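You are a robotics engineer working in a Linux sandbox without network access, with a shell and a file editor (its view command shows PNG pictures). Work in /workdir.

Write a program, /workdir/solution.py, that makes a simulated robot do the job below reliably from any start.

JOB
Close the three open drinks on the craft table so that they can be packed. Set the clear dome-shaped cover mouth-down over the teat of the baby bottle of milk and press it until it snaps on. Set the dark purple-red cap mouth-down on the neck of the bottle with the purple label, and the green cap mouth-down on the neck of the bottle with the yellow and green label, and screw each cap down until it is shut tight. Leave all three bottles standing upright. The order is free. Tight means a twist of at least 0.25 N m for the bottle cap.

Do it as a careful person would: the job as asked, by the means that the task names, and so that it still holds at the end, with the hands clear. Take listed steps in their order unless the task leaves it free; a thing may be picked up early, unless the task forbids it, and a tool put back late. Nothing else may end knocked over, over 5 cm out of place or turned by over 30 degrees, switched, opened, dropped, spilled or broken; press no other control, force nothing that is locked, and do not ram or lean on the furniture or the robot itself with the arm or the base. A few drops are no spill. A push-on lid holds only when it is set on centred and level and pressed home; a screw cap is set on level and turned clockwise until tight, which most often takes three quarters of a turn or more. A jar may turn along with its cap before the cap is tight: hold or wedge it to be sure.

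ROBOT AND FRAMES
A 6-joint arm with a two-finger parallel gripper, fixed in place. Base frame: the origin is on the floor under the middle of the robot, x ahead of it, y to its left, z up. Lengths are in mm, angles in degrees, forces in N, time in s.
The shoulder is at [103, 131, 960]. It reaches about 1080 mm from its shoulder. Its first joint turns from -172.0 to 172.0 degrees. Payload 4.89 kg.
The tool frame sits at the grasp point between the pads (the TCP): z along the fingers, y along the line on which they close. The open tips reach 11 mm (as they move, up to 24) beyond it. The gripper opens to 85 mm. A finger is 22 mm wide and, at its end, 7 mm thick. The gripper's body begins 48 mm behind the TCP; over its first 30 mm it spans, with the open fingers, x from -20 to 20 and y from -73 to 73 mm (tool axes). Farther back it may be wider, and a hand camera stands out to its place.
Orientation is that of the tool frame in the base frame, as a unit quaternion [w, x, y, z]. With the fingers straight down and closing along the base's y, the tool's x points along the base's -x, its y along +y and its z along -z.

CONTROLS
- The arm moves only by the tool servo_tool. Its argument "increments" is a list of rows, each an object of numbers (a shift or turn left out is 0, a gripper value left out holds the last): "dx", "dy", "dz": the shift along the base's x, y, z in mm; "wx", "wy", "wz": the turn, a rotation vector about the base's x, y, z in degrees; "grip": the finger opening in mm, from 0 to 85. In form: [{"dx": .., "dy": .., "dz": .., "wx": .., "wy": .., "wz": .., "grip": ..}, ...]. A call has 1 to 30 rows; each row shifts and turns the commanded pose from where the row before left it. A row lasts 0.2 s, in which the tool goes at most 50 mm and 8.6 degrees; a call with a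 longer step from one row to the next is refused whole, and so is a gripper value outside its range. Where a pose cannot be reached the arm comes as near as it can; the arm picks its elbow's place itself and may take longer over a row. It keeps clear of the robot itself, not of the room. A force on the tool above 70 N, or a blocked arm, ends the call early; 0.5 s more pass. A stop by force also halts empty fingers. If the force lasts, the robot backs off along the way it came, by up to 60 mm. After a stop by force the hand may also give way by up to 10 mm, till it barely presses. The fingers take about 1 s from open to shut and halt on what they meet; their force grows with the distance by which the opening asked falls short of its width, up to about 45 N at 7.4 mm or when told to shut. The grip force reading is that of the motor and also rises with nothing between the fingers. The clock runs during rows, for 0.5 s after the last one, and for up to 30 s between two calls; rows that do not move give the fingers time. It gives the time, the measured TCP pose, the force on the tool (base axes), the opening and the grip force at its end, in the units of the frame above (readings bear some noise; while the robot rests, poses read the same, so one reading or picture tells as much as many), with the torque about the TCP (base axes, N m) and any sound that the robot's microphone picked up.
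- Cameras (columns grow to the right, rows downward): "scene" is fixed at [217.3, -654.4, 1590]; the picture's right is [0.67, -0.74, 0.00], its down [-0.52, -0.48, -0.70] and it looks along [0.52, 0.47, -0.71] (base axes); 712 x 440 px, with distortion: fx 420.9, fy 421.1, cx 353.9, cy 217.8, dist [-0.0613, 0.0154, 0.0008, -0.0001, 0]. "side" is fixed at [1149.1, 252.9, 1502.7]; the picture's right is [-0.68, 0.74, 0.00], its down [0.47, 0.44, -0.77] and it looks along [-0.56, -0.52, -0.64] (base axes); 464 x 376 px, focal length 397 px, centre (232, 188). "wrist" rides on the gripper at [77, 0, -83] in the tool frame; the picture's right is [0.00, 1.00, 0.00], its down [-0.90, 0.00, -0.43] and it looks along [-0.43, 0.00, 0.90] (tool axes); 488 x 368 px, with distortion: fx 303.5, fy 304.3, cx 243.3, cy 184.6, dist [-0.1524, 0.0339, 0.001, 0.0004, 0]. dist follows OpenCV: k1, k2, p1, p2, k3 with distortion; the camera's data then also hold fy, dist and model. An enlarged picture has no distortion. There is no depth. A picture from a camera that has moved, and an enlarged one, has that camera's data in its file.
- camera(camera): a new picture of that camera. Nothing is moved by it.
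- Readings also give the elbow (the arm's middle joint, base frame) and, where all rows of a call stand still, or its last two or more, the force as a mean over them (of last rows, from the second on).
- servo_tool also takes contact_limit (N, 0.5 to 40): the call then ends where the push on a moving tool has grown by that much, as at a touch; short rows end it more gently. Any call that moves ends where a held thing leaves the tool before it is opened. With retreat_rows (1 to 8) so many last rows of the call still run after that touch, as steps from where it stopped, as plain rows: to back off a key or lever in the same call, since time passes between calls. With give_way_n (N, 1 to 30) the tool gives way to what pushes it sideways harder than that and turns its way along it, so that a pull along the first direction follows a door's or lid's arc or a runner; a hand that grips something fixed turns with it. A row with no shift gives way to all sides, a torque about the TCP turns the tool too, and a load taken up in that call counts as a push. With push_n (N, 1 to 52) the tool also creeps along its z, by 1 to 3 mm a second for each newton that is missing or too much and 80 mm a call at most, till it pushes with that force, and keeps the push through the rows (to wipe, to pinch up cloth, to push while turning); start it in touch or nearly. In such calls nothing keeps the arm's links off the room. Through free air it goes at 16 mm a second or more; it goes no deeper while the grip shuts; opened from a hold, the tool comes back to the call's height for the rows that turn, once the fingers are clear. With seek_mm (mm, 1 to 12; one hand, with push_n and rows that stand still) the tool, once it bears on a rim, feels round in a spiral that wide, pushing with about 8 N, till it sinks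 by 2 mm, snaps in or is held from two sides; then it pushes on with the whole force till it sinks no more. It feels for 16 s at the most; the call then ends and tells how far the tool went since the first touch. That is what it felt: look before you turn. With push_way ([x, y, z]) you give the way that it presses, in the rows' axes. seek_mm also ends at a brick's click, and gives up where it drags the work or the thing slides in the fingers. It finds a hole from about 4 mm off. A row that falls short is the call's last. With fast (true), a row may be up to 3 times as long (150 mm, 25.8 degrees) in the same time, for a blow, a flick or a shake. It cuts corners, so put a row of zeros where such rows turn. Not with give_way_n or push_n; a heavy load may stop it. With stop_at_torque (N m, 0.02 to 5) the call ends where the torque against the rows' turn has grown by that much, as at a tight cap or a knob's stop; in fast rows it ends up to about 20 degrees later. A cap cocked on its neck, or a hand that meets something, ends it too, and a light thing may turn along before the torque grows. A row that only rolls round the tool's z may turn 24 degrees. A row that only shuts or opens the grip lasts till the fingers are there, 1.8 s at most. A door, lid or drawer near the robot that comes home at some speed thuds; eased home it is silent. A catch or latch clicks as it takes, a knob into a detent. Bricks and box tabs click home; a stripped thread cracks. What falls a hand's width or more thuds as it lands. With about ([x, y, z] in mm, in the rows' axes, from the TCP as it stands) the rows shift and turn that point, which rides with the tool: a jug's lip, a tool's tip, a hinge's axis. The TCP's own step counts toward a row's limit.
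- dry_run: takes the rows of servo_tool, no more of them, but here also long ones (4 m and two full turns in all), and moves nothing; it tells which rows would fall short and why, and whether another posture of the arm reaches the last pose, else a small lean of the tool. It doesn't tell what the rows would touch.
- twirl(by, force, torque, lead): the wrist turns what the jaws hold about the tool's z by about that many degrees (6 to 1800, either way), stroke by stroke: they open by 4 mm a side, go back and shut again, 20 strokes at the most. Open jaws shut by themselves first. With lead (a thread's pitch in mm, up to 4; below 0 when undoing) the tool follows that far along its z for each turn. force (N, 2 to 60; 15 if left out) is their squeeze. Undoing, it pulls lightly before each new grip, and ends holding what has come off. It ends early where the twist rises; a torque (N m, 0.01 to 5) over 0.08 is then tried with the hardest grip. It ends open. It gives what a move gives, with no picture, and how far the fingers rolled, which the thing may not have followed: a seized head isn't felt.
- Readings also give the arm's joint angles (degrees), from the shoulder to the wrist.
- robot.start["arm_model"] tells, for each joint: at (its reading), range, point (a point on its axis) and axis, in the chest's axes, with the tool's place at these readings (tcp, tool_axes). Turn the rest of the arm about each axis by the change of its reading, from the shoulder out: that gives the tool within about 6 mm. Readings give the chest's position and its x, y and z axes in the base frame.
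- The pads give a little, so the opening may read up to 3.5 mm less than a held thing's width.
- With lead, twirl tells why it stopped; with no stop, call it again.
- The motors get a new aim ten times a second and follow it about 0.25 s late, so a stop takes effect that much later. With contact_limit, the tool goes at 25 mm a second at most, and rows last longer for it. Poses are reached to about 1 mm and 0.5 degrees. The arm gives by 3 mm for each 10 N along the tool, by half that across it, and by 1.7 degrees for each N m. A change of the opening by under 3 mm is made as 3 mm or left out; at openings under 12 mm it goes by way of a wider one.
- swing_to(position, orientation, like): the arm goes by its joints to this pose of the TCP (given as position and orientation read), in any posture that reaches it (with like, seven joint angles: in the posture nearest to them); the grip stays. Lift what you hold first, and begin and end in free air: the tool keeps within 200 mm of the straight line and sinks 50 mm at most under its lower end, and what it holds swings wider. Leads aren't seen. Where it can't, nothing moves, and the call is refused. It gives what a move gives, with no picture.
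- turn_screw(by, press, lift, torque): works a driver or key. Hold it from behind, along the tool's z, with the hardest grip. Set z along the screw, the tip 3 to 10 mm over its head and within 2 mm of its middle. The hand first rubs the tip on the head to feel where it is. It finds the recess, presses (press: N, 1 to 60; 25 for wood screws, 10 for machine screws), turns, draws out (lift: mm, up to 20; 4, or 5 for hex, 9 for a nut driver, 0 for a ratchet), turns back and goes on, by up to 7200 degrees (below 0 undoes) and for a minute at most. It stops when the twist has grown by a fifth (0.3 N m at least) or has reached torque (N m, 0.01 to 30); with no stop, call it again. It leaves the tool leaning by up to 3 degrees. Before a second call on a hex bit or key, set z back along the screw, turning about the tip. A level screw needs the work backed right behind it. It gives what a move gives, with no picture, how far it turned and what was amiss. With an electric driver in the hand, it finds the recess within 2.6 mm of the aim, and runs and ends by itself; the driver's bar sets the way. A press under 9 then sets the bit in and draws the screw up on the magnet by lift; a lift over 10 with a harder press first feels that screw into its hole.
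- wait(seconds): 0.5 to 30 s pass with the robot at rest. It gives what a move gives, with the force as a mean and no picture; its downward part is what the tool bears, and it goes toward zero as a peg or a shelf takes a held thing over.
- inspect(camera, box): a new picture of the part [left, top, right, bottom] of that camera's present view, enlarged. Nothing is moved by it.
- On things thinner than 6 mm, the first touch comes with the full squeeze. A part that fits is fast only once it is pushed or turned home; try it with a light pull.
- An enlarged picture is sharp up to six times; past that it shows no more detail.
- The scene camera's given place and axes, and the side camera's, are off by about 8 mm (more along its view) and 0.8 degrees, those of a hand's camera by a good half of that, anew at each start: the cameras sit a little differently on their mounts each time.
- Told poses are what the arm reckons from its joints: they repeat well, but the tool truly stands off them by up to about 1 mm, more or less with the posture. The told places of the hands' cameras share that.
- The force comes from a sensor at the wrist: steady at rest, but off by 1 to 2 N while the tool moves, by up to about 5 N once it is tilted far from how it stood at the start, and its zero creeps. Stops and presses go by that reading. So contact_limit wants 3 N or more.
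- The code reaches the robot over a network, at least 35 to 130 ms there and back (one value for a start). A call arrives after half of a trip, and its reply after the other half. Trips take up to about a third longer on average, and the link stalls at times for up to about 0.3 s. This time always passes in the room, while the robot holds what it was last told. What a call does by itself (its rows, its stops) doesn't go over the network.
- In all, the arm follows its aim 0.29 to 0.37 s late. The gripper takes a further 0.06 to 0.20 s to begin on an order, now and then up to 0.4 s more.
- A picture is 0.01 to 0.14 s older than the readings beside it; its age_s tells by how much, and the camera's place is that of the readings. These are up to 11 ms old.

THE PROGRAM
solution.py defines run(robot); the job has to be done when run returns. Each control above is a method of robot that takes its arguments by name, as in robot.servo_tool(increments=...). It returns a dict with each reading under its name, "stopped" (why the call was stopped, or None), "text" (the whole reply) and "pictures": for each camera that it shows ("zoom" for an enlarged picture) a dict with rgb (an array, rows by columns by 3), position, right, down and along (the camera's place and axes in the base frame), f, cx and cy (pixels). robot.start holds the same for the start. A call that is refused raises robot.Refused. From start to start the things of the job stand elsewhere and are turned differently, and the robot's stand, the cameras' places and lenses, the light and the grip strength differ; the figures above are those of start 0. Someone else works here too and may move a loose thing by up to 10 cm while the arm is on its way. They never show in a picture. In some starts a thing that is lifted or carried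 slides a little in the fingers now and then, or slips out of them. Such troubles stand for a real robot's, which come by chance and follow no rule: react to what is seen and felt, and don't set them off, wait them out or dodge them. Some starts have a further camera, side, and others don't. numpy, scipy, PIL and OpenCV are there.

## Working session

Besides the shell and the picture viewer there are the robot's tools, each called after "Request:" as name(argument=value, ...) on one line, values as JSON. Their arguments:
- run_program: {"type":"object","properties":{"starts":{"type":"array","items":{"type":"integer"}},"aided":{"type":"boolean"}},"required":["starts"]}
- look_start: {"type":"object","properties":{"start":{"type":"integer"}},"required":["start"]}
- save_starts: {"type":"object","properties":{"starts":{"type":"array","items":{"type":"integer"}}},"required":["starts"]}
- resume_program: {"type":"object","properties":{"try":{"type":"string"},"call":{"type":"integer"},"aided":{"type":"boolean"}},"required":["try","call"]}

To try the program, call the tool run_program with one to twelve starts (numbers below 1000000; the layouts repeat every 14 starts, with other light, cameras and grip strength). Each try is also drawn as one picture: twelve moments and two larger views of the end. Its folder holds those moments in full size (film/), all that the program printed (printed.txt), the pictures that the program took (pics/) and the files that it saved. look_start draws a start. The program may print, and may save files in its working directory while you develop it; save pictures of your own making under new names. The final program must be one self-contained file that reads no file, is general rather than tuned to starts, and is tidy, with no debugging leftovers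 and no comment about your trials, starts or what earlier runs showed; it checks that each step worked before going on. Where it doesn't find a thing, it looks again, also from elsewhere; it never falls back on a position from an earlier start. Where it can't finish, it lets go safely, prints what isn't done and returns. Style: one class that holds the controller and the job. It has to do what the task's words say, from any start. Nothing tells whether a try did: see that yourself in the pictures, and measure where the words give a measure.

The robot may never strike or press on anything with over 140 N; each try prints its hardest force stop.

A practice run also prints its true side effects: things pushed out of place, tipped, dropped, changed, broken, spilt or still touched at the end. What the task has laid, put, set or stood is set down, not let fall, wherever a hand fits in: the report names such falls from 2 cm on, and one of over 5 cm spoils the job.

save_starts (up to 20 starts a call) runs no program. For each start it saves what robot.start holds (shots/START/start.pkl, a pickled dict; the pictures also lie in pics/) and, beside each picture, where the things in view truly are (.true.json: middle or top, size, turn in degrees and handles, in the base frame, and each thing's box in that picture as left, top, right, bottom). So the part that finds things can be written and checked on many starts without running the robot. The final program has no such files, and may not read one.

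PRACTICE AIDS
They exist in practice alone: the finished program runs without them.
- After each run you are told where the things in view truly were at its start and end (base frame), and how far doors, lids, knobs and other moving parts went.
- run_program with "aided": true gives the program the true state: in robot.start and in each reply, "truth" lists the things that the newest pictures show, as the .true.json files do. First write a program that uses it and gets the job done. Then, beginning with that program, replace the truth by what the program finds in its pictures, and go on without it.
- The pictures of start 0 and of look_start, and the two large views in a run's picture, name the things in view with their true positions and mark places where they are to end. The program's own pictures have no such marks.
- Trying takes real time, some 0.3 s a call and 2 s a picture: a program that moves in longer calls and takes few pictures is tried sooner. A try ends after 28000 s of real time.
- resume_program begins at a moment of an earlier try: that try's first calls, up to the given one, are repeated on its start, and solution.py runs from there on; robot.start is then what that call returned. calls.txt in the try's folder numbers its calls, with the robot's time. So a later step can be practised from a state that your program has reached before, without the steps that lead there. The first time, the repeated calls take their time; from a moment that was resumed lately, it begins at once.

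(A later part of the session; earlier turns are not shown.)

View /workdir/dev/v.png

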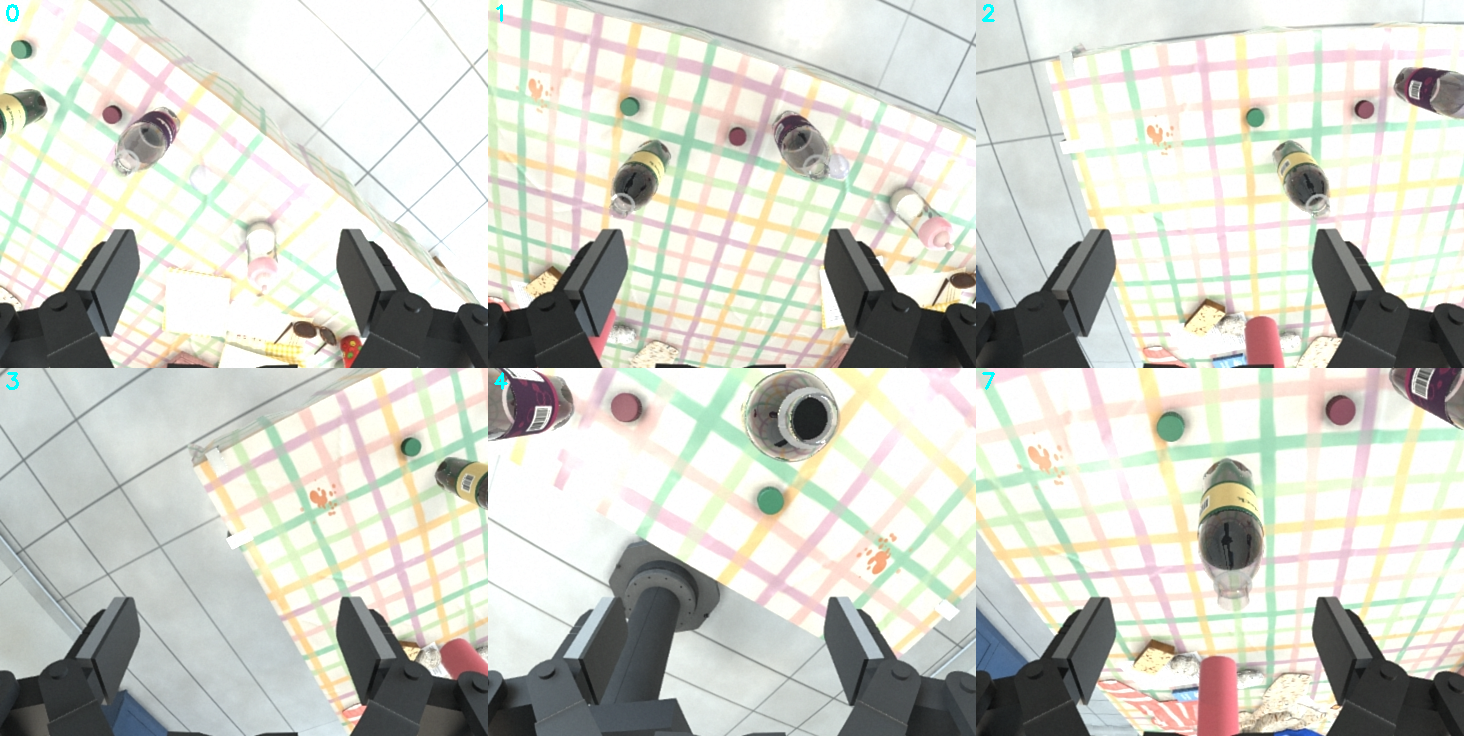

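```bash
cd /workdir && wc -l dev/core.py dev/tail.py && sed -n 1,380p dev/core.py
```

```text
 1024 dev/core.py
   59 dev/tail.py
 1083 total
"""Close a baby bottle and two soda bottles with one arm and its wrist camera.

Lengths are in mm, angles in degrees, forces in N and twists in N m.  A tool orientation is
a `yaw`, the heading of the wrist camera's view, and a `lean` of the fingers toward that heading.
"""
import itertools
from types import SimpleNamespace

import cv2
import numpy as np
from scipy.ndimage import map_coordinates
from scipy.optimize import least_squares
from scipy.spatial.transform import Rotation

UP = np.array([0.0, 0.0, 1.0])

# The arm.
SHOULDER = np.array([60.0, 0.0, 960.0])
UPPER_ARM, FOREARM, SIDE_OFFSET, WRIST_LINK, HAND_LINK = 425.0, 392.0, 134.0, 100.0, 242.0
MAX_STRETCH = 808.0
MAX_ROLL = 168.0
SEARCH_RADIUS = 1020.0

# The things.  Profiles are (radius, height) pairs, from a thing's foot upward.
JOBS = (("dome", "baby"), ("red", "cherry"), ("green", "cola"))
BOTTLES = ("baby", "cherry", "cola")
TITLES = {"dome": "clear cover", "red": "purple-red cap", "green": "green cap",
          "baby": "baby bottle", "cherry": "bottle with the purple label",
          "cola": "bottle with the yellow and green label"}
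CAP = ((15.65, 0.5), (15.6, 15.8), (15.1, 16.8))
DOME = ((23.3, 0.3), (22.1, 16.1), (16.8, 32.1), (9.0, 37.5), (2.0, 39.0))
RING = ((28.9, 118.6), (29.2, 136.7), (23.5, 147.0))
# Edges to look for: profile, sign of the contrast, and the arc's middle and half width,
# counted from the side on which the thing's foot shows.
NECK_EDGES = ((((16.6, 193.5), (16.6, 195.0)), 1, 0, 70),
              (((12.6, 194.5),), -1, 0, 60),
              (((12.9, 212.0),), -1, 180, 80))
CAP_SHAPE = dict(edges=((CAP, 1, 0, 180),), spot=((9,), 13, 25), bulk=((16, 17),),
                 mark=8, width=31.2, opening=48, pad_gap=3.5)
SODA_SHAPE = dict(edges=NECK_EDGES, spot=((25, 60, 95), 27, 42),
                  bulk=((32, 160), (25, 185), (17, 217)), mark=195, rim=212.0, seat=202.0, shut=198.0)
THINGS = {
    "red": SimpleNamespace(**CAP_SHAPE),
    "green": SimpleNamespace(**CAP_SHAPE),
    "dome": SimpleNamespace(edges=((DOME, 1, 0, 180),), spot=((14,), 18, 33), bulk=((24, 39),),
                            mark=15, width=46.5, opening=62, pad_gap=5.0),
    "cherry": SimpleNamespace(**SODA_SHAPE),
    "cola": SimpleNamespace(**SODA_SHAPE),
    "baby": SimpleNamespace(edges=((RING, 1, 0, 150),), spot=((140,), 24, 38),
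                            bulk=((30, 147), (24, 186)), mark=140, rim=154.0, seat=148.0, shut=146.5),
}
TRAVEL_HEIGHT = 265.0
LEANS = (0, 8, 16, 24, 32, 40)
TIGHT, TWIST_AIM = 0.29, 0.34
HOLD_DOWN = 61.0


class Setback(Exception):
    """A step did not work out; the job may be tried again."""


# ---------------------------------------------------------------- geometry

def orient(yaw, lean=0.0):
    return Rotation.from_euler("ZY", [yaw, 180 - lean], degrees=True)


def yaw_and_lean(rotation):
    _, side, fingers = rotation.as_matrix().T
    yaw = np.arctan2(-side[0], side[1])
    ahead = np.array([np.cos(yaw), np.sin(yaw), 0.0])
    return np.degrees(yaw), np.degrees(np.arctan2(fingers @ ahead, -fingers[2]))


def heading(yaw):
    return np.array([np.cos(np.radians(yaw)), np.sin(np.radians(yaw)), 0.0])


def bearing(point):
    """Heading of the arm's plane when the wrist stands over the point."""
    x, y = np.asarray(point)[:2] - SHOULDER[:2]
    return np.degrees(np.arctan2(y, x) - np.arcsin(SIDE_OFFSET / max(np.hypot(x, y), SIDE_OFFSET)))


def wrap(angle):
    return (angle + 180) % 360 - 180


def arm_line(position, rotation):
    """Corners of the arm from the gripper's body to the elbow, or None if out of reach."""
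    back, _, fingers = rotation.as_matrix().T
    wrist = position - HAND_LINK * fingers
    ahead, side = heading(bearing(wrist)), heading(bearing(wrist) + 90)
    inward = np.cross(side, fingers)
    inward /= np.linalg.norm(inward)
    roll = np.degrees(np.arctan2(np.cross(inward, back) @ fingers, inward @ back))
    knuckle = wrist + WRIST_LINK * inward
    end = knuckle - SIDE_OFFSET * side
    stretch = np.linalg.norm(end - SHOULDER)
    if not 300 < stretch < MAX_STRETCH or abs(roll) > MAX_ROLL:
        return None
    rise = np.arcsin((end[2] - SHOULDER[2]) / stretch) + np.arccos(
        (UPPER_ARM ** 2 + stretch ** 2 - FOREARM ** 2) / (2 * UPPER_ARM * stretch))
    elbow = SHOULDER + UPPER_ARM * (np.cos(rise) * ahead + np.sin(rise) * UP)
    return [position - 125 * fingers, wrist, knuckle + 15 * inward, end - 15 * side, elbow]


def tip_reach(opening):
    return float(np.interp(opening, [0, 31, 46, 60, 85], [24.0, 23.7, 21.8, 18.8, 11.0]))


def block(xs, ys, zs):
    """A lattice of points that fills a box."""
    sides = [np.linspace(a, b, int(abs(b - a) / 9) + 2) for a, b in (xs, ys, zs)]
    return np.array(list(itertools.product(*sides)))


def finger_blocks(opening):
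    tip, half = tip_reach(opening), opening / 2
    return [points * [1, side, 1] for side in (1, -1) for points in (
        block((-11, 11), (half, half + 10), (tip - 38, tip)),
        block((-15, 15), (half, min(half + 35, 73)), (tip - 52, tip - 36)),
        block((-19, 19), (10, min(half + 44, 73)), (-88, tip - 56)))]


def hand_points(opening):
    """Points all over the fingers, the camera and the box opposite it, in the tool frame."""
    return np.vstack(finger_blocks(opening) + [
        block((62, 100), (-16, 16), (-115, -76)), block((35, 62), (-8, 8), (-124, -98)),
        block((-56, -30), (-18, 18), (-118, -73)), block((-52, -40), (-8, 8), (-175, -150))])


def grid(centre, half, step):
    line = np.arange(-half, half + step / 2, step)
    return np.stack(np.meshgrid(centre[0] + line, centre[1] + line), -1)


def at_height(xy, z):
    xy = np.asarray(xy, float)[..., :2]
    return np.concatenate([xy, np.full(xy.shape[:-1] + (1,), float(z))], -1)


# ---------------------------------------------------------------- pictures

def make_view(picture, mount):
    axes = np.column_stack([picture["right"], picture["down"], picture["along"]])
    view = SimpleNamespace(
        rgb=picture["rgb"], clear=np.ones(picture["rgb"].shape[:2], bool),
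        told=(np.array(picture["position"], float), Rotation.from_matrix(axes).as_matrix()),
        lens=np.array([[picture["f"], 0, picture["cx"] - 0.5],
                       [0, picture.get("fy", picture["f"]), picture["cy"] - 0.5], [0, 0, 1]]),
        dist=np.array(picture.get("dist", np.zeros(5)), float))
    remount(view, mount)
    return view


def remount(view, mount):
    """Correct the camera's told pose by a shift and a turn in its own axes."""
    eye, axes = view.told
    view.eye = eye + axes @ mount[:3]
    view.axes = axes @ Rotation.from_rotvec(mount[3:6], degrees=True).as_matrix()


def project(view, points):
    local = (np.asarray(points, float) - view.eye) @ view.axes
    depth = np.maximum(local[..., 2], 1e-3)
    x, y = local[..., 0] / depth, local[..., 1] / depth
    r2 = np.minimum(x * x + y * y, 4)
    k1, k2, p1, p2, k3 = view.dist
    gain = 1 + r2 * (k1 + r2 * (k2 + r2 * k3))
    pixels = np.stack([x * gain + 2 * p1 * x * y + p2 * (r2 + 2 * x * x),
                       y * gain + p1 * (r2 + 2 * y * y) + 2 * p2 * x * y], -1)
    pixels = pixels * view.lens.diagonal()[:2] + view.lens[:2, 2]
    pixels[r2 >= 4] = -1e4
    return pixels


def hide(view, clear, points):
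    """Mark as hidden what lies behind the convex body that the points span."""
    pixels = project(view, points)
    pixels = pixels[abs(pixels).max(1) < 5000]
    if len(pixels) > 2:
        cv2.fillConvexPoly(clear, cv2.convexHull(pixels.round().astype(np.int32)), 0)


def lathe(profile, count=120):
    angles = np.linspace(0, 2 * np.pi, count, endpoint=False)
    circle = np.column_stack([np.cos(angles), np.sin(angles), np.zeros(count)])
    return np.vstack([radius * circle + height * UP for radius, height in profile])


def top_down(view, image, cells, z):
    pixels = project(view, at_height(cells, z)).astype(np.float32)
    return cv2.remap(image.astype(np.float32), pixels[..., 0], pixels[..., 1], cv2.INTER_LINEAR)


def colours(view, white=(0, 0), blur=0.8):
    """Redness and blueness against green, and lightness, as log ratios to the cloth's."""
    logs = np.log(cv2.GaussianBlur(view.rgb.astype(np.float32), (0, 0), blur) + 8)
    light = logs.mean(2)
    return (logs[..., 0] - logs[..., 1] - white[0], logs[..., 2] - logs[..., 1] - white[1],
            light - np.median(light[view.clear]))


def ramp(values, low, high):
    return np.clip((values - low) / (high - low), 0, 1)


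def likeness(name, red, blue, light):
    """How much each pixel looks like the thing, or like its label, from 0 to 1."""
    if name == "green":
        return ramp(-red, 0.25, 0.42) * ramp(-light, 0.25, 0.5)
    if name == "red":
        return (ramp(red, 0.2, 0.35) * ramp(-light, 0.3, 0.5) * ramp(blue, 0, 0.1)
                * ramp(red - blue, 0.08, 0.18))
    if name == "dome":
        return ramp(blue - 0.6 * abs(red), 0.01, 0.055) * ramp(light, -0.4, -0.2)
    if name == "baby":
        return ramp(red, 0.12, 0.19) * ramp(red, 0.5, 0.35) * ramp(blue, 0, 0.05) * ramp(light, -0.2, 0)
    if name == "cola":
        return ramp(-blue, 0.13, 0.23) * ramp(abs(red - 0.04), 0.14, 0.08) * ramp(-light, 0.02, 0.12)
    return ramp(blue, 0.08, 0.17) * ramp(-light, 0.55, 0.8) * ramp(red - blue, 0.3, 0.15)


def contrast(name, red, blue, light):
    """A measure that steps up by 1 or more at the thing's edge."""
    weights = {"green": (-3.3, 0, -1.7), "red": (3.3, 0, -1.7), "dome": (-12, 25, 0),
               "baby": (12, 6, 4)}.get(name, (0, 0, 10))
    return weights[0] * red + weights[1] * blue + weights[2] * light


def votes(view, clear, name, cells, step, table, white):
    """For each cell of the table: how much the thing seems to stand there, and how well it shows."""
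    def mean(image, height, inner, outer):
        radii = np.linalg.norm(grid((0, 0), step * int(outer / step), step), axis=-1)
        kernel = ((radii >= inner) & (radii <= outer)).astype(np.float32)
        sums = cv2.filter2D(top_down(view, np.dstack([image * clear, clear]), cells, table + height),
                            -1, kernel / kernel.sum(), borderType=cv2.BORDER_CONSTANT)
        return sums[..., 0] / np.maximum(sums[..., 1], 1e-3), sums[..., 1]

    red, blue, light = colours(view, white)
    like, label = likeness(name, red, blue, light), 1.0
    if name in ("cherry", "cola"):
        label = 0.25 + 0.75 * ramp(mean(like, 85, 0, 30)[0], 0.02, 0.2)
        like = np.maximum(like, ramp(-light, 0.25, 0.45) * ramp(red, 0.75, 0.6))
    heights, core, halo = THINGS[name].spot
    score, shown = 0.0, 1.0
    for height in heights:
        inside, seen = mean(like, height, 0, core)
        around = mean(like, height, halo, halo + 12)[0]
        score = score + (inside - around * (1.0 if name in BOTTLES else 1.6)) / len(heights)
        shown = shown * ramp(seen, 0.6, 0.95)
    return score * label, shown


def fit_outline(view, name, foot, white, span=12, frame=np.eye(3), free=np.eye(3)[:2]):
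    """Shift the thing along the free axes till its outline lies on the picture's edges.

    Gives the place of its foot and the share of the outline that an edge bears out.
    """
    def read(image, pixels):
        return map_coordinates(image, [pixels[..., 1], pixels[..., 0]], order=1)

    def outline(shift):
        clouds = [project(view, foot + shift @ free + points) for points, _ in arcs]
        return np.vstack([cloud[(cloud @ arc[1].T).argmax(0)] for cloud, arc in zip(clouds, arcs)])

    def strength(pixels, gap):
        outer, inner = pixels + gap * normals[:, None], pixels - gap * normals[:, None]
        shown = read(clear, inner) * read(clear, outer) > 0.99
        return signs[:, None] * (read(image, inner) - read(image, outer)) * shown

    edges = THINGS[name].edges
    top = foot + frame[:, 2] * edges[0][0][-1][1]
    scale = view.lens[0, 0] / max((top - view.eye) @ view.axes[:, 2], 30)
    image = contrast(name, *colours(view, white, max(0.7, 0.3 * scale)))
    clear = view.clear.astype(np.float32)
    footward = np.subtract(*project(view, [foot, top]))
    arcs, signs = [], []
    for profile, sign, middle, half in edges:
        angles = np.arctan2(footward[1], footward[0]) + np.radians(middle + np.arange(2 - half, half, 4))
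        arcs.append((lathe(profile) @ frame.T, np.column_stack([np.cos(angles), np.sin(angles)])))
        signs += [sign] * len(angles)
    normals, signs = np.vstack([arc[1] for arc in arcs]), np.array(signs)
    tangents, gap = normals[:, ::-1] * [1, -1], max(1.2, 0.6 * scale)

    shift, units = np.zeros(len(free)), np.eye(len(free))
    slopes = np.stack([outline(3 * unit) - outline(-3 * unit) for unit in units[:2]], -1) / 6
    trials = grid((0, 0), span, 0.7).reshape(-1, 2)
    moved = outline(shift)[:, None] + np.einsum("nij,tj->nti", slopes, trials)
    shift[:2] = trials[np.tanh(strength(moved, 1.5 * gap)).mean(0).argmax()]
    for reach in (2.0, 1.0):
        points = outline(shift)
        offsets = np.linspace(-1, 1, 41) * max(reach * scale, 2)
        lines = points[:, None] + offsets[:, None] * normals[:, None]
        steps = np.mean([strength(lines + along * scale * tangents[:, None], gap)
                         for along in (-0.6, 0, 0.6)], 0)
        best, peak = steps.argmax(1), steps.max(1)
        shown = (read(clear, lines[:, [0, -1]]) > 0.99).all(1)
        good = shown & (peak > 0.35) & (best > 0) & (best < len(offsets) - 1)
        if good.sum() < 12:
            return foot, 0.0
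        weights = np.clip(steps - 0.7 * peak[:, None], 0, None)
        weights *= abs(offsets - offsets[best][:, None]) < 1.5 * gap
        seen = (points * normals).sum(1) + weights @ offsets / np.maximum(weights.sum(1), 1e-9)
        fit = least_squares(lambda x: ((outline(x) * normals).sum(1) - seen)[good] / scale, shift,
                            loss="cauchy", f_scale=0.25)
        shift = fit.x
    agreeing = (abs(fit.fun) < max(0.45, 0.8 / scale)).sum()
    return foot + shift @ free, agreeing / max(shown.sum(), 0.4 * len(normals))


def cloth_pattern(view):
    """The picture's colours, and a layer that marks where it may show the cloth."""
    red, blue, light = colours(view)
    usable = cv2.erode((view.clear & (light > -0.45)).astype(np.float32), np.ones((5, 5)), borderValue=0)
    return np.dstack([red, blue, usable])


def table_height(views, centre):
    """The height of the plane on which the pictures agree best."""
    cells, patterns = grid(centre, 300, 4), [cloth_pattern(view) for view in views]

    def agreement(z):
        tops = [top_down(view, pattern, cells, z) for view, pattern in zip(views, patterns)]
        details = [(top - cv2.GaussianBlur(top, (0, 0), 6))[..., :2]
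                   * (cv2.blur(top[..., 2], (9, 9)) > 0.99)[..., None] for top in tops]
        return sum((a * b).sum() / np.sqrt((a * a * (b != 0)).sum() * (b * b * (a != 0)).sum() + 1)
                   for a, b in zip(details, details[1:]))

    return float(max(range(640, 860, 5), key=agreement))


def match_patch(first, second, row, column, half, reach):
    """The shift, in cells, at which a patch of one top view shows in the other; None if unsure."""
    wide = half + reach
    scores = cv2.matchTemplate(second[row - wide:row + wide + 1, column - wide:column + wide + 1],
                               first[row - half:row + half + 1, column - half:column + half + 1],
                               cv2.TM_CCOEFF_NORMED)
    y, x = np.unravel_index(scores.argmax(), scores.shape)
    if scores[y, x] < 0.8 or min(y, x) == 0 or max(y, x) == 2 * reach:
        return None
    near = scores[y - 1:y + 2, x - 1:x + 2].astype(float)
    slope = np.array([near[1, 2] - near[1, 0], near[2, 1] - near[0, 1]]) / 2
    skew = (near[0, 2] + near[2, 0] - near[0, 0] - near[2, 2]) / 4
    bend = np.array([[3 * near[1, 1] - near[1].sum(), skew], [skew, 3 * near[1, 1] - near[:, 1].sum()]])
    flat, sharp = np.linalg.eigvalsh(bend)
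    if flat <= 0.2 * sharp:
        return None
    return np.array([x, y]) - reach + np.linalg.solve(bend, slope)


def calibrate(views, centre, table):
    """The camera's mounting error and the table's height that bring the cloth's pattern to agree."""
    def misfit(values):
        for view in views:
            remount(view, values)
        gaps = []
        for pair in matches:
            spots = []
            for view, rays in pair:
                ways = rays @ view.axes.T
                spots.append(view.eye[:2] + ways[:, :2] * (values[6] - view.eye[2]) / ways[:, 2:])
            gaps.append((spots[0] - spots[1]).ravel())
        return np.concatenate(gaps + [values[:3] / 10, values[3:6]])

    step, half = 1.5, 20
    cells, patterns = grid(centre, 330, step), [cloth_pattern(view) for view in views]
    values = np.r_[np.zeros(6), table]
    for reach in (16, 4, 3):
        tops, matches = [], []
        for view, pattern in zip(views, patterns):
            remount(view, values)
            top = top_down(view, pattern, cells, values[6])
            top[np.linalg.norm(cells - view.eye[:2], axis=-1) > 1.2 * (view.eye[2] - values[6]), 2] = 0
            tops.append((view, top[..., :2].copy(), cv2.blur(top[..., 2], (2 * half + 1,) * 2) > 0.995))
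        lattice = range(half + reach, len(cells) - half - reach, half)
        for (view_a, top_a, usable_a), (view_b, top_b, usable_b) in itertools.combinations(tops, 2):
            spots = []
            for cell in itertools.product(lattice, lattice):
```

```bash
cd /workdir && sed -n 380,760p dev/core.py
```

```text
            for cell in itertools.product(lattice, lattice):
                if usable_a[cell] and usable_b[cell]:
                    shift = match_patch(top_a, top_b, *cell, half, reach)
                    if shift is not None:
                        spots.append([cells[cell], cells[cell] + step * shift])
            if spots:
                points = at_height(spots, values[6])
                matches.append([(view, (points[:, side] - view.eye) @ view.axes)
                                for side, view in enumerate((view_a, view_b))])
        if len(matches) < len(views):
            raise Setback("the cloth's pattern does not match between the pictures")
        for loss in ("soft_l1", "cauchy"):
            values = least_squares(misfit, values, loss=loss, f_scale=0.4).x
    if np.median(abs(misfit(values))) > 1.0:
        raise Setback("the wrist camera could not be calibrated")
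    return values[:6], values[6]


def reading_bias(views):
    """The level offset between the camera's told places and the tool's readings."""
    terms = np.vstack([np.hstack([view.told[1], np.eye(3)[:, :2]]) for view in views])
    gaps = np.concatenate([view.told[0] - view.tool for view in views])
    return np.r_[np.linalg.lstsq(terms, gaps, rcond=None)[0][3:], 0]


# ---------------------------------------------------------------- controller and job

class DrinkCloser:
    def __init__(self, robot):
        self.robot = robot
        self.state = robot.start
        self.bias = np.zeros(3)
        self.aim = self.pose()
        self.mount = np.zeros(6)
        self.white = (0.0, 0.0)
        self.table = 750.0
        self.work_centre = None
        self.places = {}
        self.held = None
        self.seated = set()
        self.done = set()

    # ------------------------------------------------------------ moving

    def pose(self):
        return (self.state["position"] + self.bias,
                Rotation.from_quat(np.roll(self.state["orientation"], -1)))

    def send(self, rows, **options):
        """Run rows and keep track of the commanded pose.  Gives the reason of a stop, or None."""
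        self.state = self.robot.servo_tool(increments=rows, **options)
        position, rotation = self.aim
        for row in rows:
            position = position + [row.get(key, 0) for key in ("dx", "dy", "dz")]
            rotation = Rotation.from_rotvec([row.get(key, 0) for key in ("wx", "wy", "wz")],
                                            degrees=True) * rotation
        loose = self.state["stopped"] or "push_n" in options
        self.aim = self.pose() if loose else (position, rotation)
        return self.state["stopped"]

    def glide(self, position, yaw, lean, step, **options):
        """One straight run to a pose, rolling the way that keeps the wrist within its range."""
        start, rotation = self.aim
        start_yaw, start_lean = yaw_and_lean(rotation)
        start_yaw = bearing(start) + wrap(start_yaw - bearing(start))
        yaw = bearing(position) + wrap(yaw - bearing(position))
        count = int(max(np.linalg.norm(position - start) / step,
                        np.hypot(yaw - start_yaw, lean - start_lean) / 7.5)) + 1
        rows = []
        for share in np.arange(1, count + 1) / count:
            turned = orient(start_yaw + share * (yaw - start_yaw), start_lean + share * (lean - start_lean))
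            turn = (turned * rotation.inv()).as_rotvec(degrees=True)
            turn *= min(1, 8.5 / max(np.linalg.norm(turn), 1e-9))
            rotation = Rotation.from_rotvec(turn, degrees=True) * rotation
            rows.append(dict(zip(("dx", "dy", "dz", "wx", "wy", "wz"),
                                 map(float, np.r_[(position - start) / count, turn]))))
        rows += [{}, {}]
        for first in range(0, len(rows), 30):
            stopped = self.send(rows[first:first + 30], **options)
            if stopped:
                return stopped
        return None

    def move(self, position, yaw, lean, step=40, **options):
        """Go to a pose through free air, and make sure that the tool and what it holds got there."""
        for _ in range(3):
            stopped = self.glide(position, yaw, lean, step, **options)
            self.check_hold()
            if stopped and "force" in stopped:
                raise Setback("the hand met something on its way")
            now, rotation = self.pose()
            if (np.linalg.norm(now - position) < 1.6
                    and (rotation * orient(yaw, lean).inv()).magnitude() < np.radians(1.2)):
                return
            self.aim = now, rotation
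        raise Setback("the arm does not reach the pose it needs")

    def trim(self, position, tolerance=0.3):
        """Take out the last tenths of a millimetre sideways."""
        for _ in range(4):
            dx, dy = (position - self.pose()[0])[:2]
            if np.hypot(dx, dy) < tolerance:
                return
            self.send([{"dx": float(dx), "dy": float(dy)}, {}])

    def rise(self):
        position, rotation = self.aim
        if position[2] < self.table + TRAVEL_HEIGHT - 2:
            self.move(at_height(position, self.table + TRAVEL_HEIGHT), *yaw_and_lean(rotation), step=25)

    def travel(self, position, yaw, lean):
        """Go up, across above the bottles and down to a pose."""
        self.rise()
        above = at_height(position, max(position[2], self.table + TRAVEL_HEIGHT))
        self.move(above, yaw, lean)
        if above[2] - position[2] > 1:
            self.move(position, yaw, lean, step=20)

    def grip(self, opening):
        self.send([{"grip": float(opening)}])
        self.send([{}, {}])

    def feel(self, count=4):
        """The force and the torque on the tool, as a mean over some readings."""
        readings = []
        for _ in range(count):
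            self.send([{}, {}])
            readings.append(np.r_[self.state.get("mean force", self.state["ft_force"]), self.state["torque"]])
        return np.mean(readings, 0)

    def push(self, force, rows, **options):
        return self.send(rows, push_n=force, push_way=[0, 0, -1], **options)

    def ease(self):
        self.push(1.5, [{}] * 8)

    # ------------------------------------------------------------ planning

    def clearance(self, position, rotation, hand, ignore):
        """The least gap between the arm and the things while it comes straight down to a pose."""
        corners = arm_line(position, rotation)
        if corners is None or arm_line(at_height(position, max(position[2], self.table + TRAVEL_HEIGHT)),
                                       rotation) is None:
            return -np.inf
        spine = np.vstack([np.linspace(a, b, 12) for a, b in zip(corners, corners[1:])])
        points = np.vstack([position + rotation.apply(hand), spine])
        radii = np.r_[np.zeros(len(hand)), np.full(len(spine), 42.0)]
        gap = np.inf
        for name, place in self.places.items():
            if name not in ignore:
                distances = np.linalg.norm(points[:, :2] - place, axis=1)
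                for radius, height in THINGS[name].bulk:
                    beside, over = distances - radius, points[:, 2] - self.table - height
                    gaps = np.where(over > 0, np.hypot(np.maximum(beside, 0), over), beside)
                    gap = min(gap, (gaps - radii).min())
        return gap

    def stance(self, point, offset, opening, leans=LEANS, roll=0, ignore=()):
        """The pose that keeps best clear of the things and leans least.

        `offset` gives for a lean where the point is to lie in the tool frame; `roll` is the
        favoured yaw, counted from the arm's plane.
        """
        hand, best = hand_points(opening), None
        for lean in leans:
            if best and best.merit > 14 - 0.4 * lean:
                break
            for trial in range(-165, 166, 5):
                yaw = bearing(point) + trial
                position = point - orient(yaw, lean).apply(offset(lean))
                gap = self.clearance(position, orient(yaw, lean), hand, ignore)
                merit = min(gap, 14) - 0.4 * lean - 0.01 * abs(trial - roll)
                if gap > 1 and (best is None or merit > best.merit):
                    best = SimpleNamespace(position=position, yaw=yaw, lean=lean, gap=gap, merit=merit)
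        return best

    @staticmethod
    def grasp_offset(name):
        """For a lean, where a cover's foot lies in the tool frame when it is gripped."""
        def offset(lean):
            thing, slant = THINGS[name], np.radians(lean)
            middle = np.array([0, 0, tip_reach(thing.width) - 6 + 11 * np.tan(slant)])
            height = thing.pad_gap + 6 * np.cos(slant)
            return middle + orient(0, lean).inv().apply(-height * UP)
        return offset

    # ------------------------------------------------------------ seeing

    def look(self, point=None, radius=40):
        """A wrist picture; with a point, an enlarged one of the room round it."""
        if point is None:
            picture = self.robot.camera(camera="wrist")["pictures"]["wrist"]
        else:
            picture = self.robot.inspect(camera="wrist", box=self.box_round(point, radius))["pictures"]["zoom"]
        view = make_view(picture, self.mount)
        position, rotation = self.pose()
        view.tool = position
        clear = view.clear.astype(np.uint8)
        for points in finger_blocks(self.state["width"]):
            hide(view, clear, position + rotation.apply(points))
        margin = int(view.lens[0, 0] / 100) * 2 + 1
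        view.clear = cv2.erode(clear, np.ones((margin, margin))) > 0
        if point is None:
            self.whole_view, self.whole_view_pose = view, (position, rotation)
        return view

    def box_round(self, point, radius):
        view, (position, rotation) = self.whole_view, self.whole_view_pose
        now, turned = self.pose()
        point = position + (rotation * turned.inv()).apply(point - now)
        centre = project(view, [point])[0]
        size = view.rgb.shape[1::-1]
        half = np.array(size) / size[1] * view.lens[0, 0] * radius / np.linalg.norm(point - view.eye)
        half = np.minimum(half, np.array(size) / 2)
        centre = np.clip(centre, half, size - half)
        return [int(value) for value in np.r_[centre - half, centre + half]]

    def find(self, name, views, centre, half):
        """The likeliest place of a thing on the table, and its score."""
        step = 4
        cells, total, weight = grid(centre, half, step), 0.0, 0.0
        for view in views:
            clear = view.clear.astype(np.uint8)
            if name not in BOTTLES:
                for bottle in set(BOTTLES) & set(self.places):
                    bulk = THINGS[bottle].bulk
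                    hide(view, clear, at_height(self.places[bottle], self.table)
                         + lathe(((bulk[0][0], 0),) + bulk, 24))
            score, shown = votes(view, clear, name, cells, step, self.table, self.white)
            total, weight = total + score * shown, weight + shown
        scores = total / np.maximum(weight, 1) * weight / (weight + 0.3)
        scores[np.linalg.norm(cells - SHOULDER[:2], axis=-1) > SEARCH_RADIUS] = 0
        best = np.unravel_index(scores.argmax(), scores.shape)
        return cells[best], scores[best]

    def found(self, name, score):
        return score > (0.2 if name in BOTTLES else 0.3)

    def look_from(self, point, height, roll, lean=0):
        """A picture from above a point, or from as near to it as the arm reaches."""
        position, yaw = at_height(point, self.table + height), bearing(point) + roll
        inward = at_height(SHOULDER - position, 0)
        for share in np.arange(0, 0.7, 0.02):
            if arm_line(position + share * inward, orient(yaw, lean)):
                self.travel(position + share * inward, yaw, lean)
                return [self.look()]
        return []

    def table_in_reach(self):
        """The middle of the patterned cloth that the fixed camera sees within the arm's reach."""
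        view = make_view(self.robot.start["pictures"]["scene"], np.zeros(6))
        cells = grid(SHOULDER, 900, 6)
        top = top_down(view, cloth_pattern(view), cells, self.table)
        detail = np.linalg.norm((top - cv2.GaussianBlur(top, (0, 0), 5))[..., :2], axis=-1)
        inside = cv2.blur(top[..., 2], (21, 21)) > 0.99
        radii = np.linalg.norm(cells - SHOULDER[:2], axis=-1)
        cloth = inside & (cv2.blur(detail, (11, 11)) > 0.04) & (radii > 400) & (radii < 900)
        if cloth.sum() < 100:
            return self.pose()[0][:2]
        return cells[cloth].mean(0)

    def sweep(self, turns):
        """Pictures from high up, at turns of the arm away from the middle of the work."""
        x, y = self.work_centre - SHOULDER[:2]
        middle = np.degrees(np.arctan2(y, x))
        return [view for turn in turns
                for view in self.look_from(SHOULDER + 590 * heading(middle + turn), 450, 13)]

    def survey(self):
        """Calibrate the wrist camera on the cloth and find the things."""
        centre = self.work_centre = self.table_in_reach()
        views = self.sweep((33, 11, -11, -33))
        self.table = table_height(views, centre)
        for height, roll, lean in ((290, -140, 0), (380, -95, -25), (290, -50, 0), (310, 0, 15),
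                                   (290, 40, 0), (380, 85, -25), (290, 130, 0)):
            views += self.look_from(centre, height, roll, lean)
        self.mount, self.table = calibrate(views, centre, self.table)
        self.bias = reading_bias(views)
        self.aim = self.pose()
        self.white = np.median([np.median(np.dstack(colours(view)[:2])[view.clear], 0) for view in views], 0)
        for name in BOTTLES + tuple(cover for cover, _ in JOBS):
            place, score = self.find(name, views, centre, 640)
            if self.found(name, score):
                self.places[name] = place

    def search(self, name):
        """Look for a thing round where it last was, and then all over the table."""
        last = self.places.pop(name, None)
        if last is not None:
            views = [view for roll in (-110, 0, 110) for view in self.look_from(last, 400, roll, -12)]
            place, score = self.find(name, views, last, 240)
        if last is None or not self.found(name, score):
            views = self.sweep((55, 33, 11, -11, -33, -55))
            views += [view for roll in (-110, 110) for view in self.look_from(self.work_centre, 400, roll)]
            place, score = self.find(name, views, self.work_centre, 700)
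            if not self.found(name, score):
                raise Setback(f"the {TITLES[name]} is not to be found")
        self.places[name] = place

    def measure(self, name, span=12, zoom=True):
        """Take a thing's place from its outline in a new picture; False if it is not there."""
        shown, lift = name, 0.0
        for cover, bottle in JOBS:
            if name == bottle != "baby" and cover in self.seated:
                shown, lift = cover, THINGS[bottle].shut
        foot = at_height(self.places[name], self.table + lift)
        view = self.look(foot + THINGS[shown].mark * UP, 40 + span) if zoom else self.look()
        foot, quality = fit_outline(view, shown, foot, self.white, span)
        self.note("measure", name, foot, quality)
        if quality < 0.5:
            return False
        self.places[name] = foot[:2]
        return True

    def locate(self, bottle, leans=LEANS, roll=0):
        """Go over a bottle and measure where its top is.  Gives the stance of that look."""
        for _ in range(4):
            if bottle not in self.places:
                self.search(bottle)
            place = self.places[bottle]
            mark = at_height(place, self.table + THINGS[bottle].mark)
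            stance = self.stance(mark, lambda lean: [0, 0, 95 + lean / 2], self.state["width"], leans, roll)
            if stance is None:
                raise Setback(f"the {TITLES[bottle]} is out of reach")
            self.travel(stance.position, stance.yaw, stance.lean)
            if not self.measure(bottle, span=20):
                self.search(bottle)
            elif np.linalg.norm(self.places[bottle] - place) < 12:
                return stance
        raise Setback(f"the top of the {TITLES[bottle]} does not show clearly")

    def note(self, *items):
        pass

    # ------------------------------------------------------------ holding

    def check_hold(self):
        if self.held and self.state["width"] < 0.6 * THINGS[self.held.name].width:
            name, self.held = self.held.name, None
            self.places[name] = self.pose()[0][:2]
            raise Setback(f"the {TITLES[name]} slipped out of the fingers")

    def take(self, name, foot):
        """Shut the fingers on a cover whose foot is at the given place."""
        self.grip(0)
        width = self.state["width"]
        if not 0.72 * THINGS[name].width < width < THINGS[name].width + 2.5:
            self.grip(THINGS[name].opening)
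            raise Setback(f"the fingers did not get the {TITLES[name]} (opening {width:.0f} mm)")
        position, rotation = self.pose()
        offset = rotation.inv().apply(foot - position) * [1, 0, 1]
        self.held = SimpleNamespace(name=name, offset=offset, lean=yaw_and_lean(self.aim[1])[1])
        self.places.pop(name, None)

    def held_foot(self):
        position, rotation = self.pose()
        return position + rotation.apply(self.held.offset)

    def sight_held(self):
        """Where the held cover's foot shows in the tool frame, or None if it does not show well."""
        name, (position, rotation) = self.held.name, self.pose()
        yaw = yaw_and_lean(rotation)[0]
        axes = np.array([heading(yaw), heading(yaw + 90), UP])
        squash = min(1.0, self.state["width"] / THINGS[name].width)
        frame = axes.T * [1, squash, 1]
        view = self.look(self.held_foot() + THINGS[name].mark * UP, THINGS[name].width + 4)
        foot, quality = fit_outline(view, name, self.held_foot(), self.white, 8, frame, axes)
        self.note("held", name, rotation.inv().apply(foot - view.eye) + [77, 0, -83], quality, self.held.offset)
        return rotation.inv().apply(foot - position) if quality > 0.5 else None

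    def let_go(self):
        name, self.held = self.held.name, None
        self.grip(THINGS[name].opening)

    def pick(self, name, bottle):
        """Take a cover from the table, at a lean with which it can also be set on its bottle."""
        thing, offset = THINGS[name], self.grasp_offset(name)
        self.rise()
        self.grip(thing.opening)
        if name not in self.places:
            self.search(name)
```

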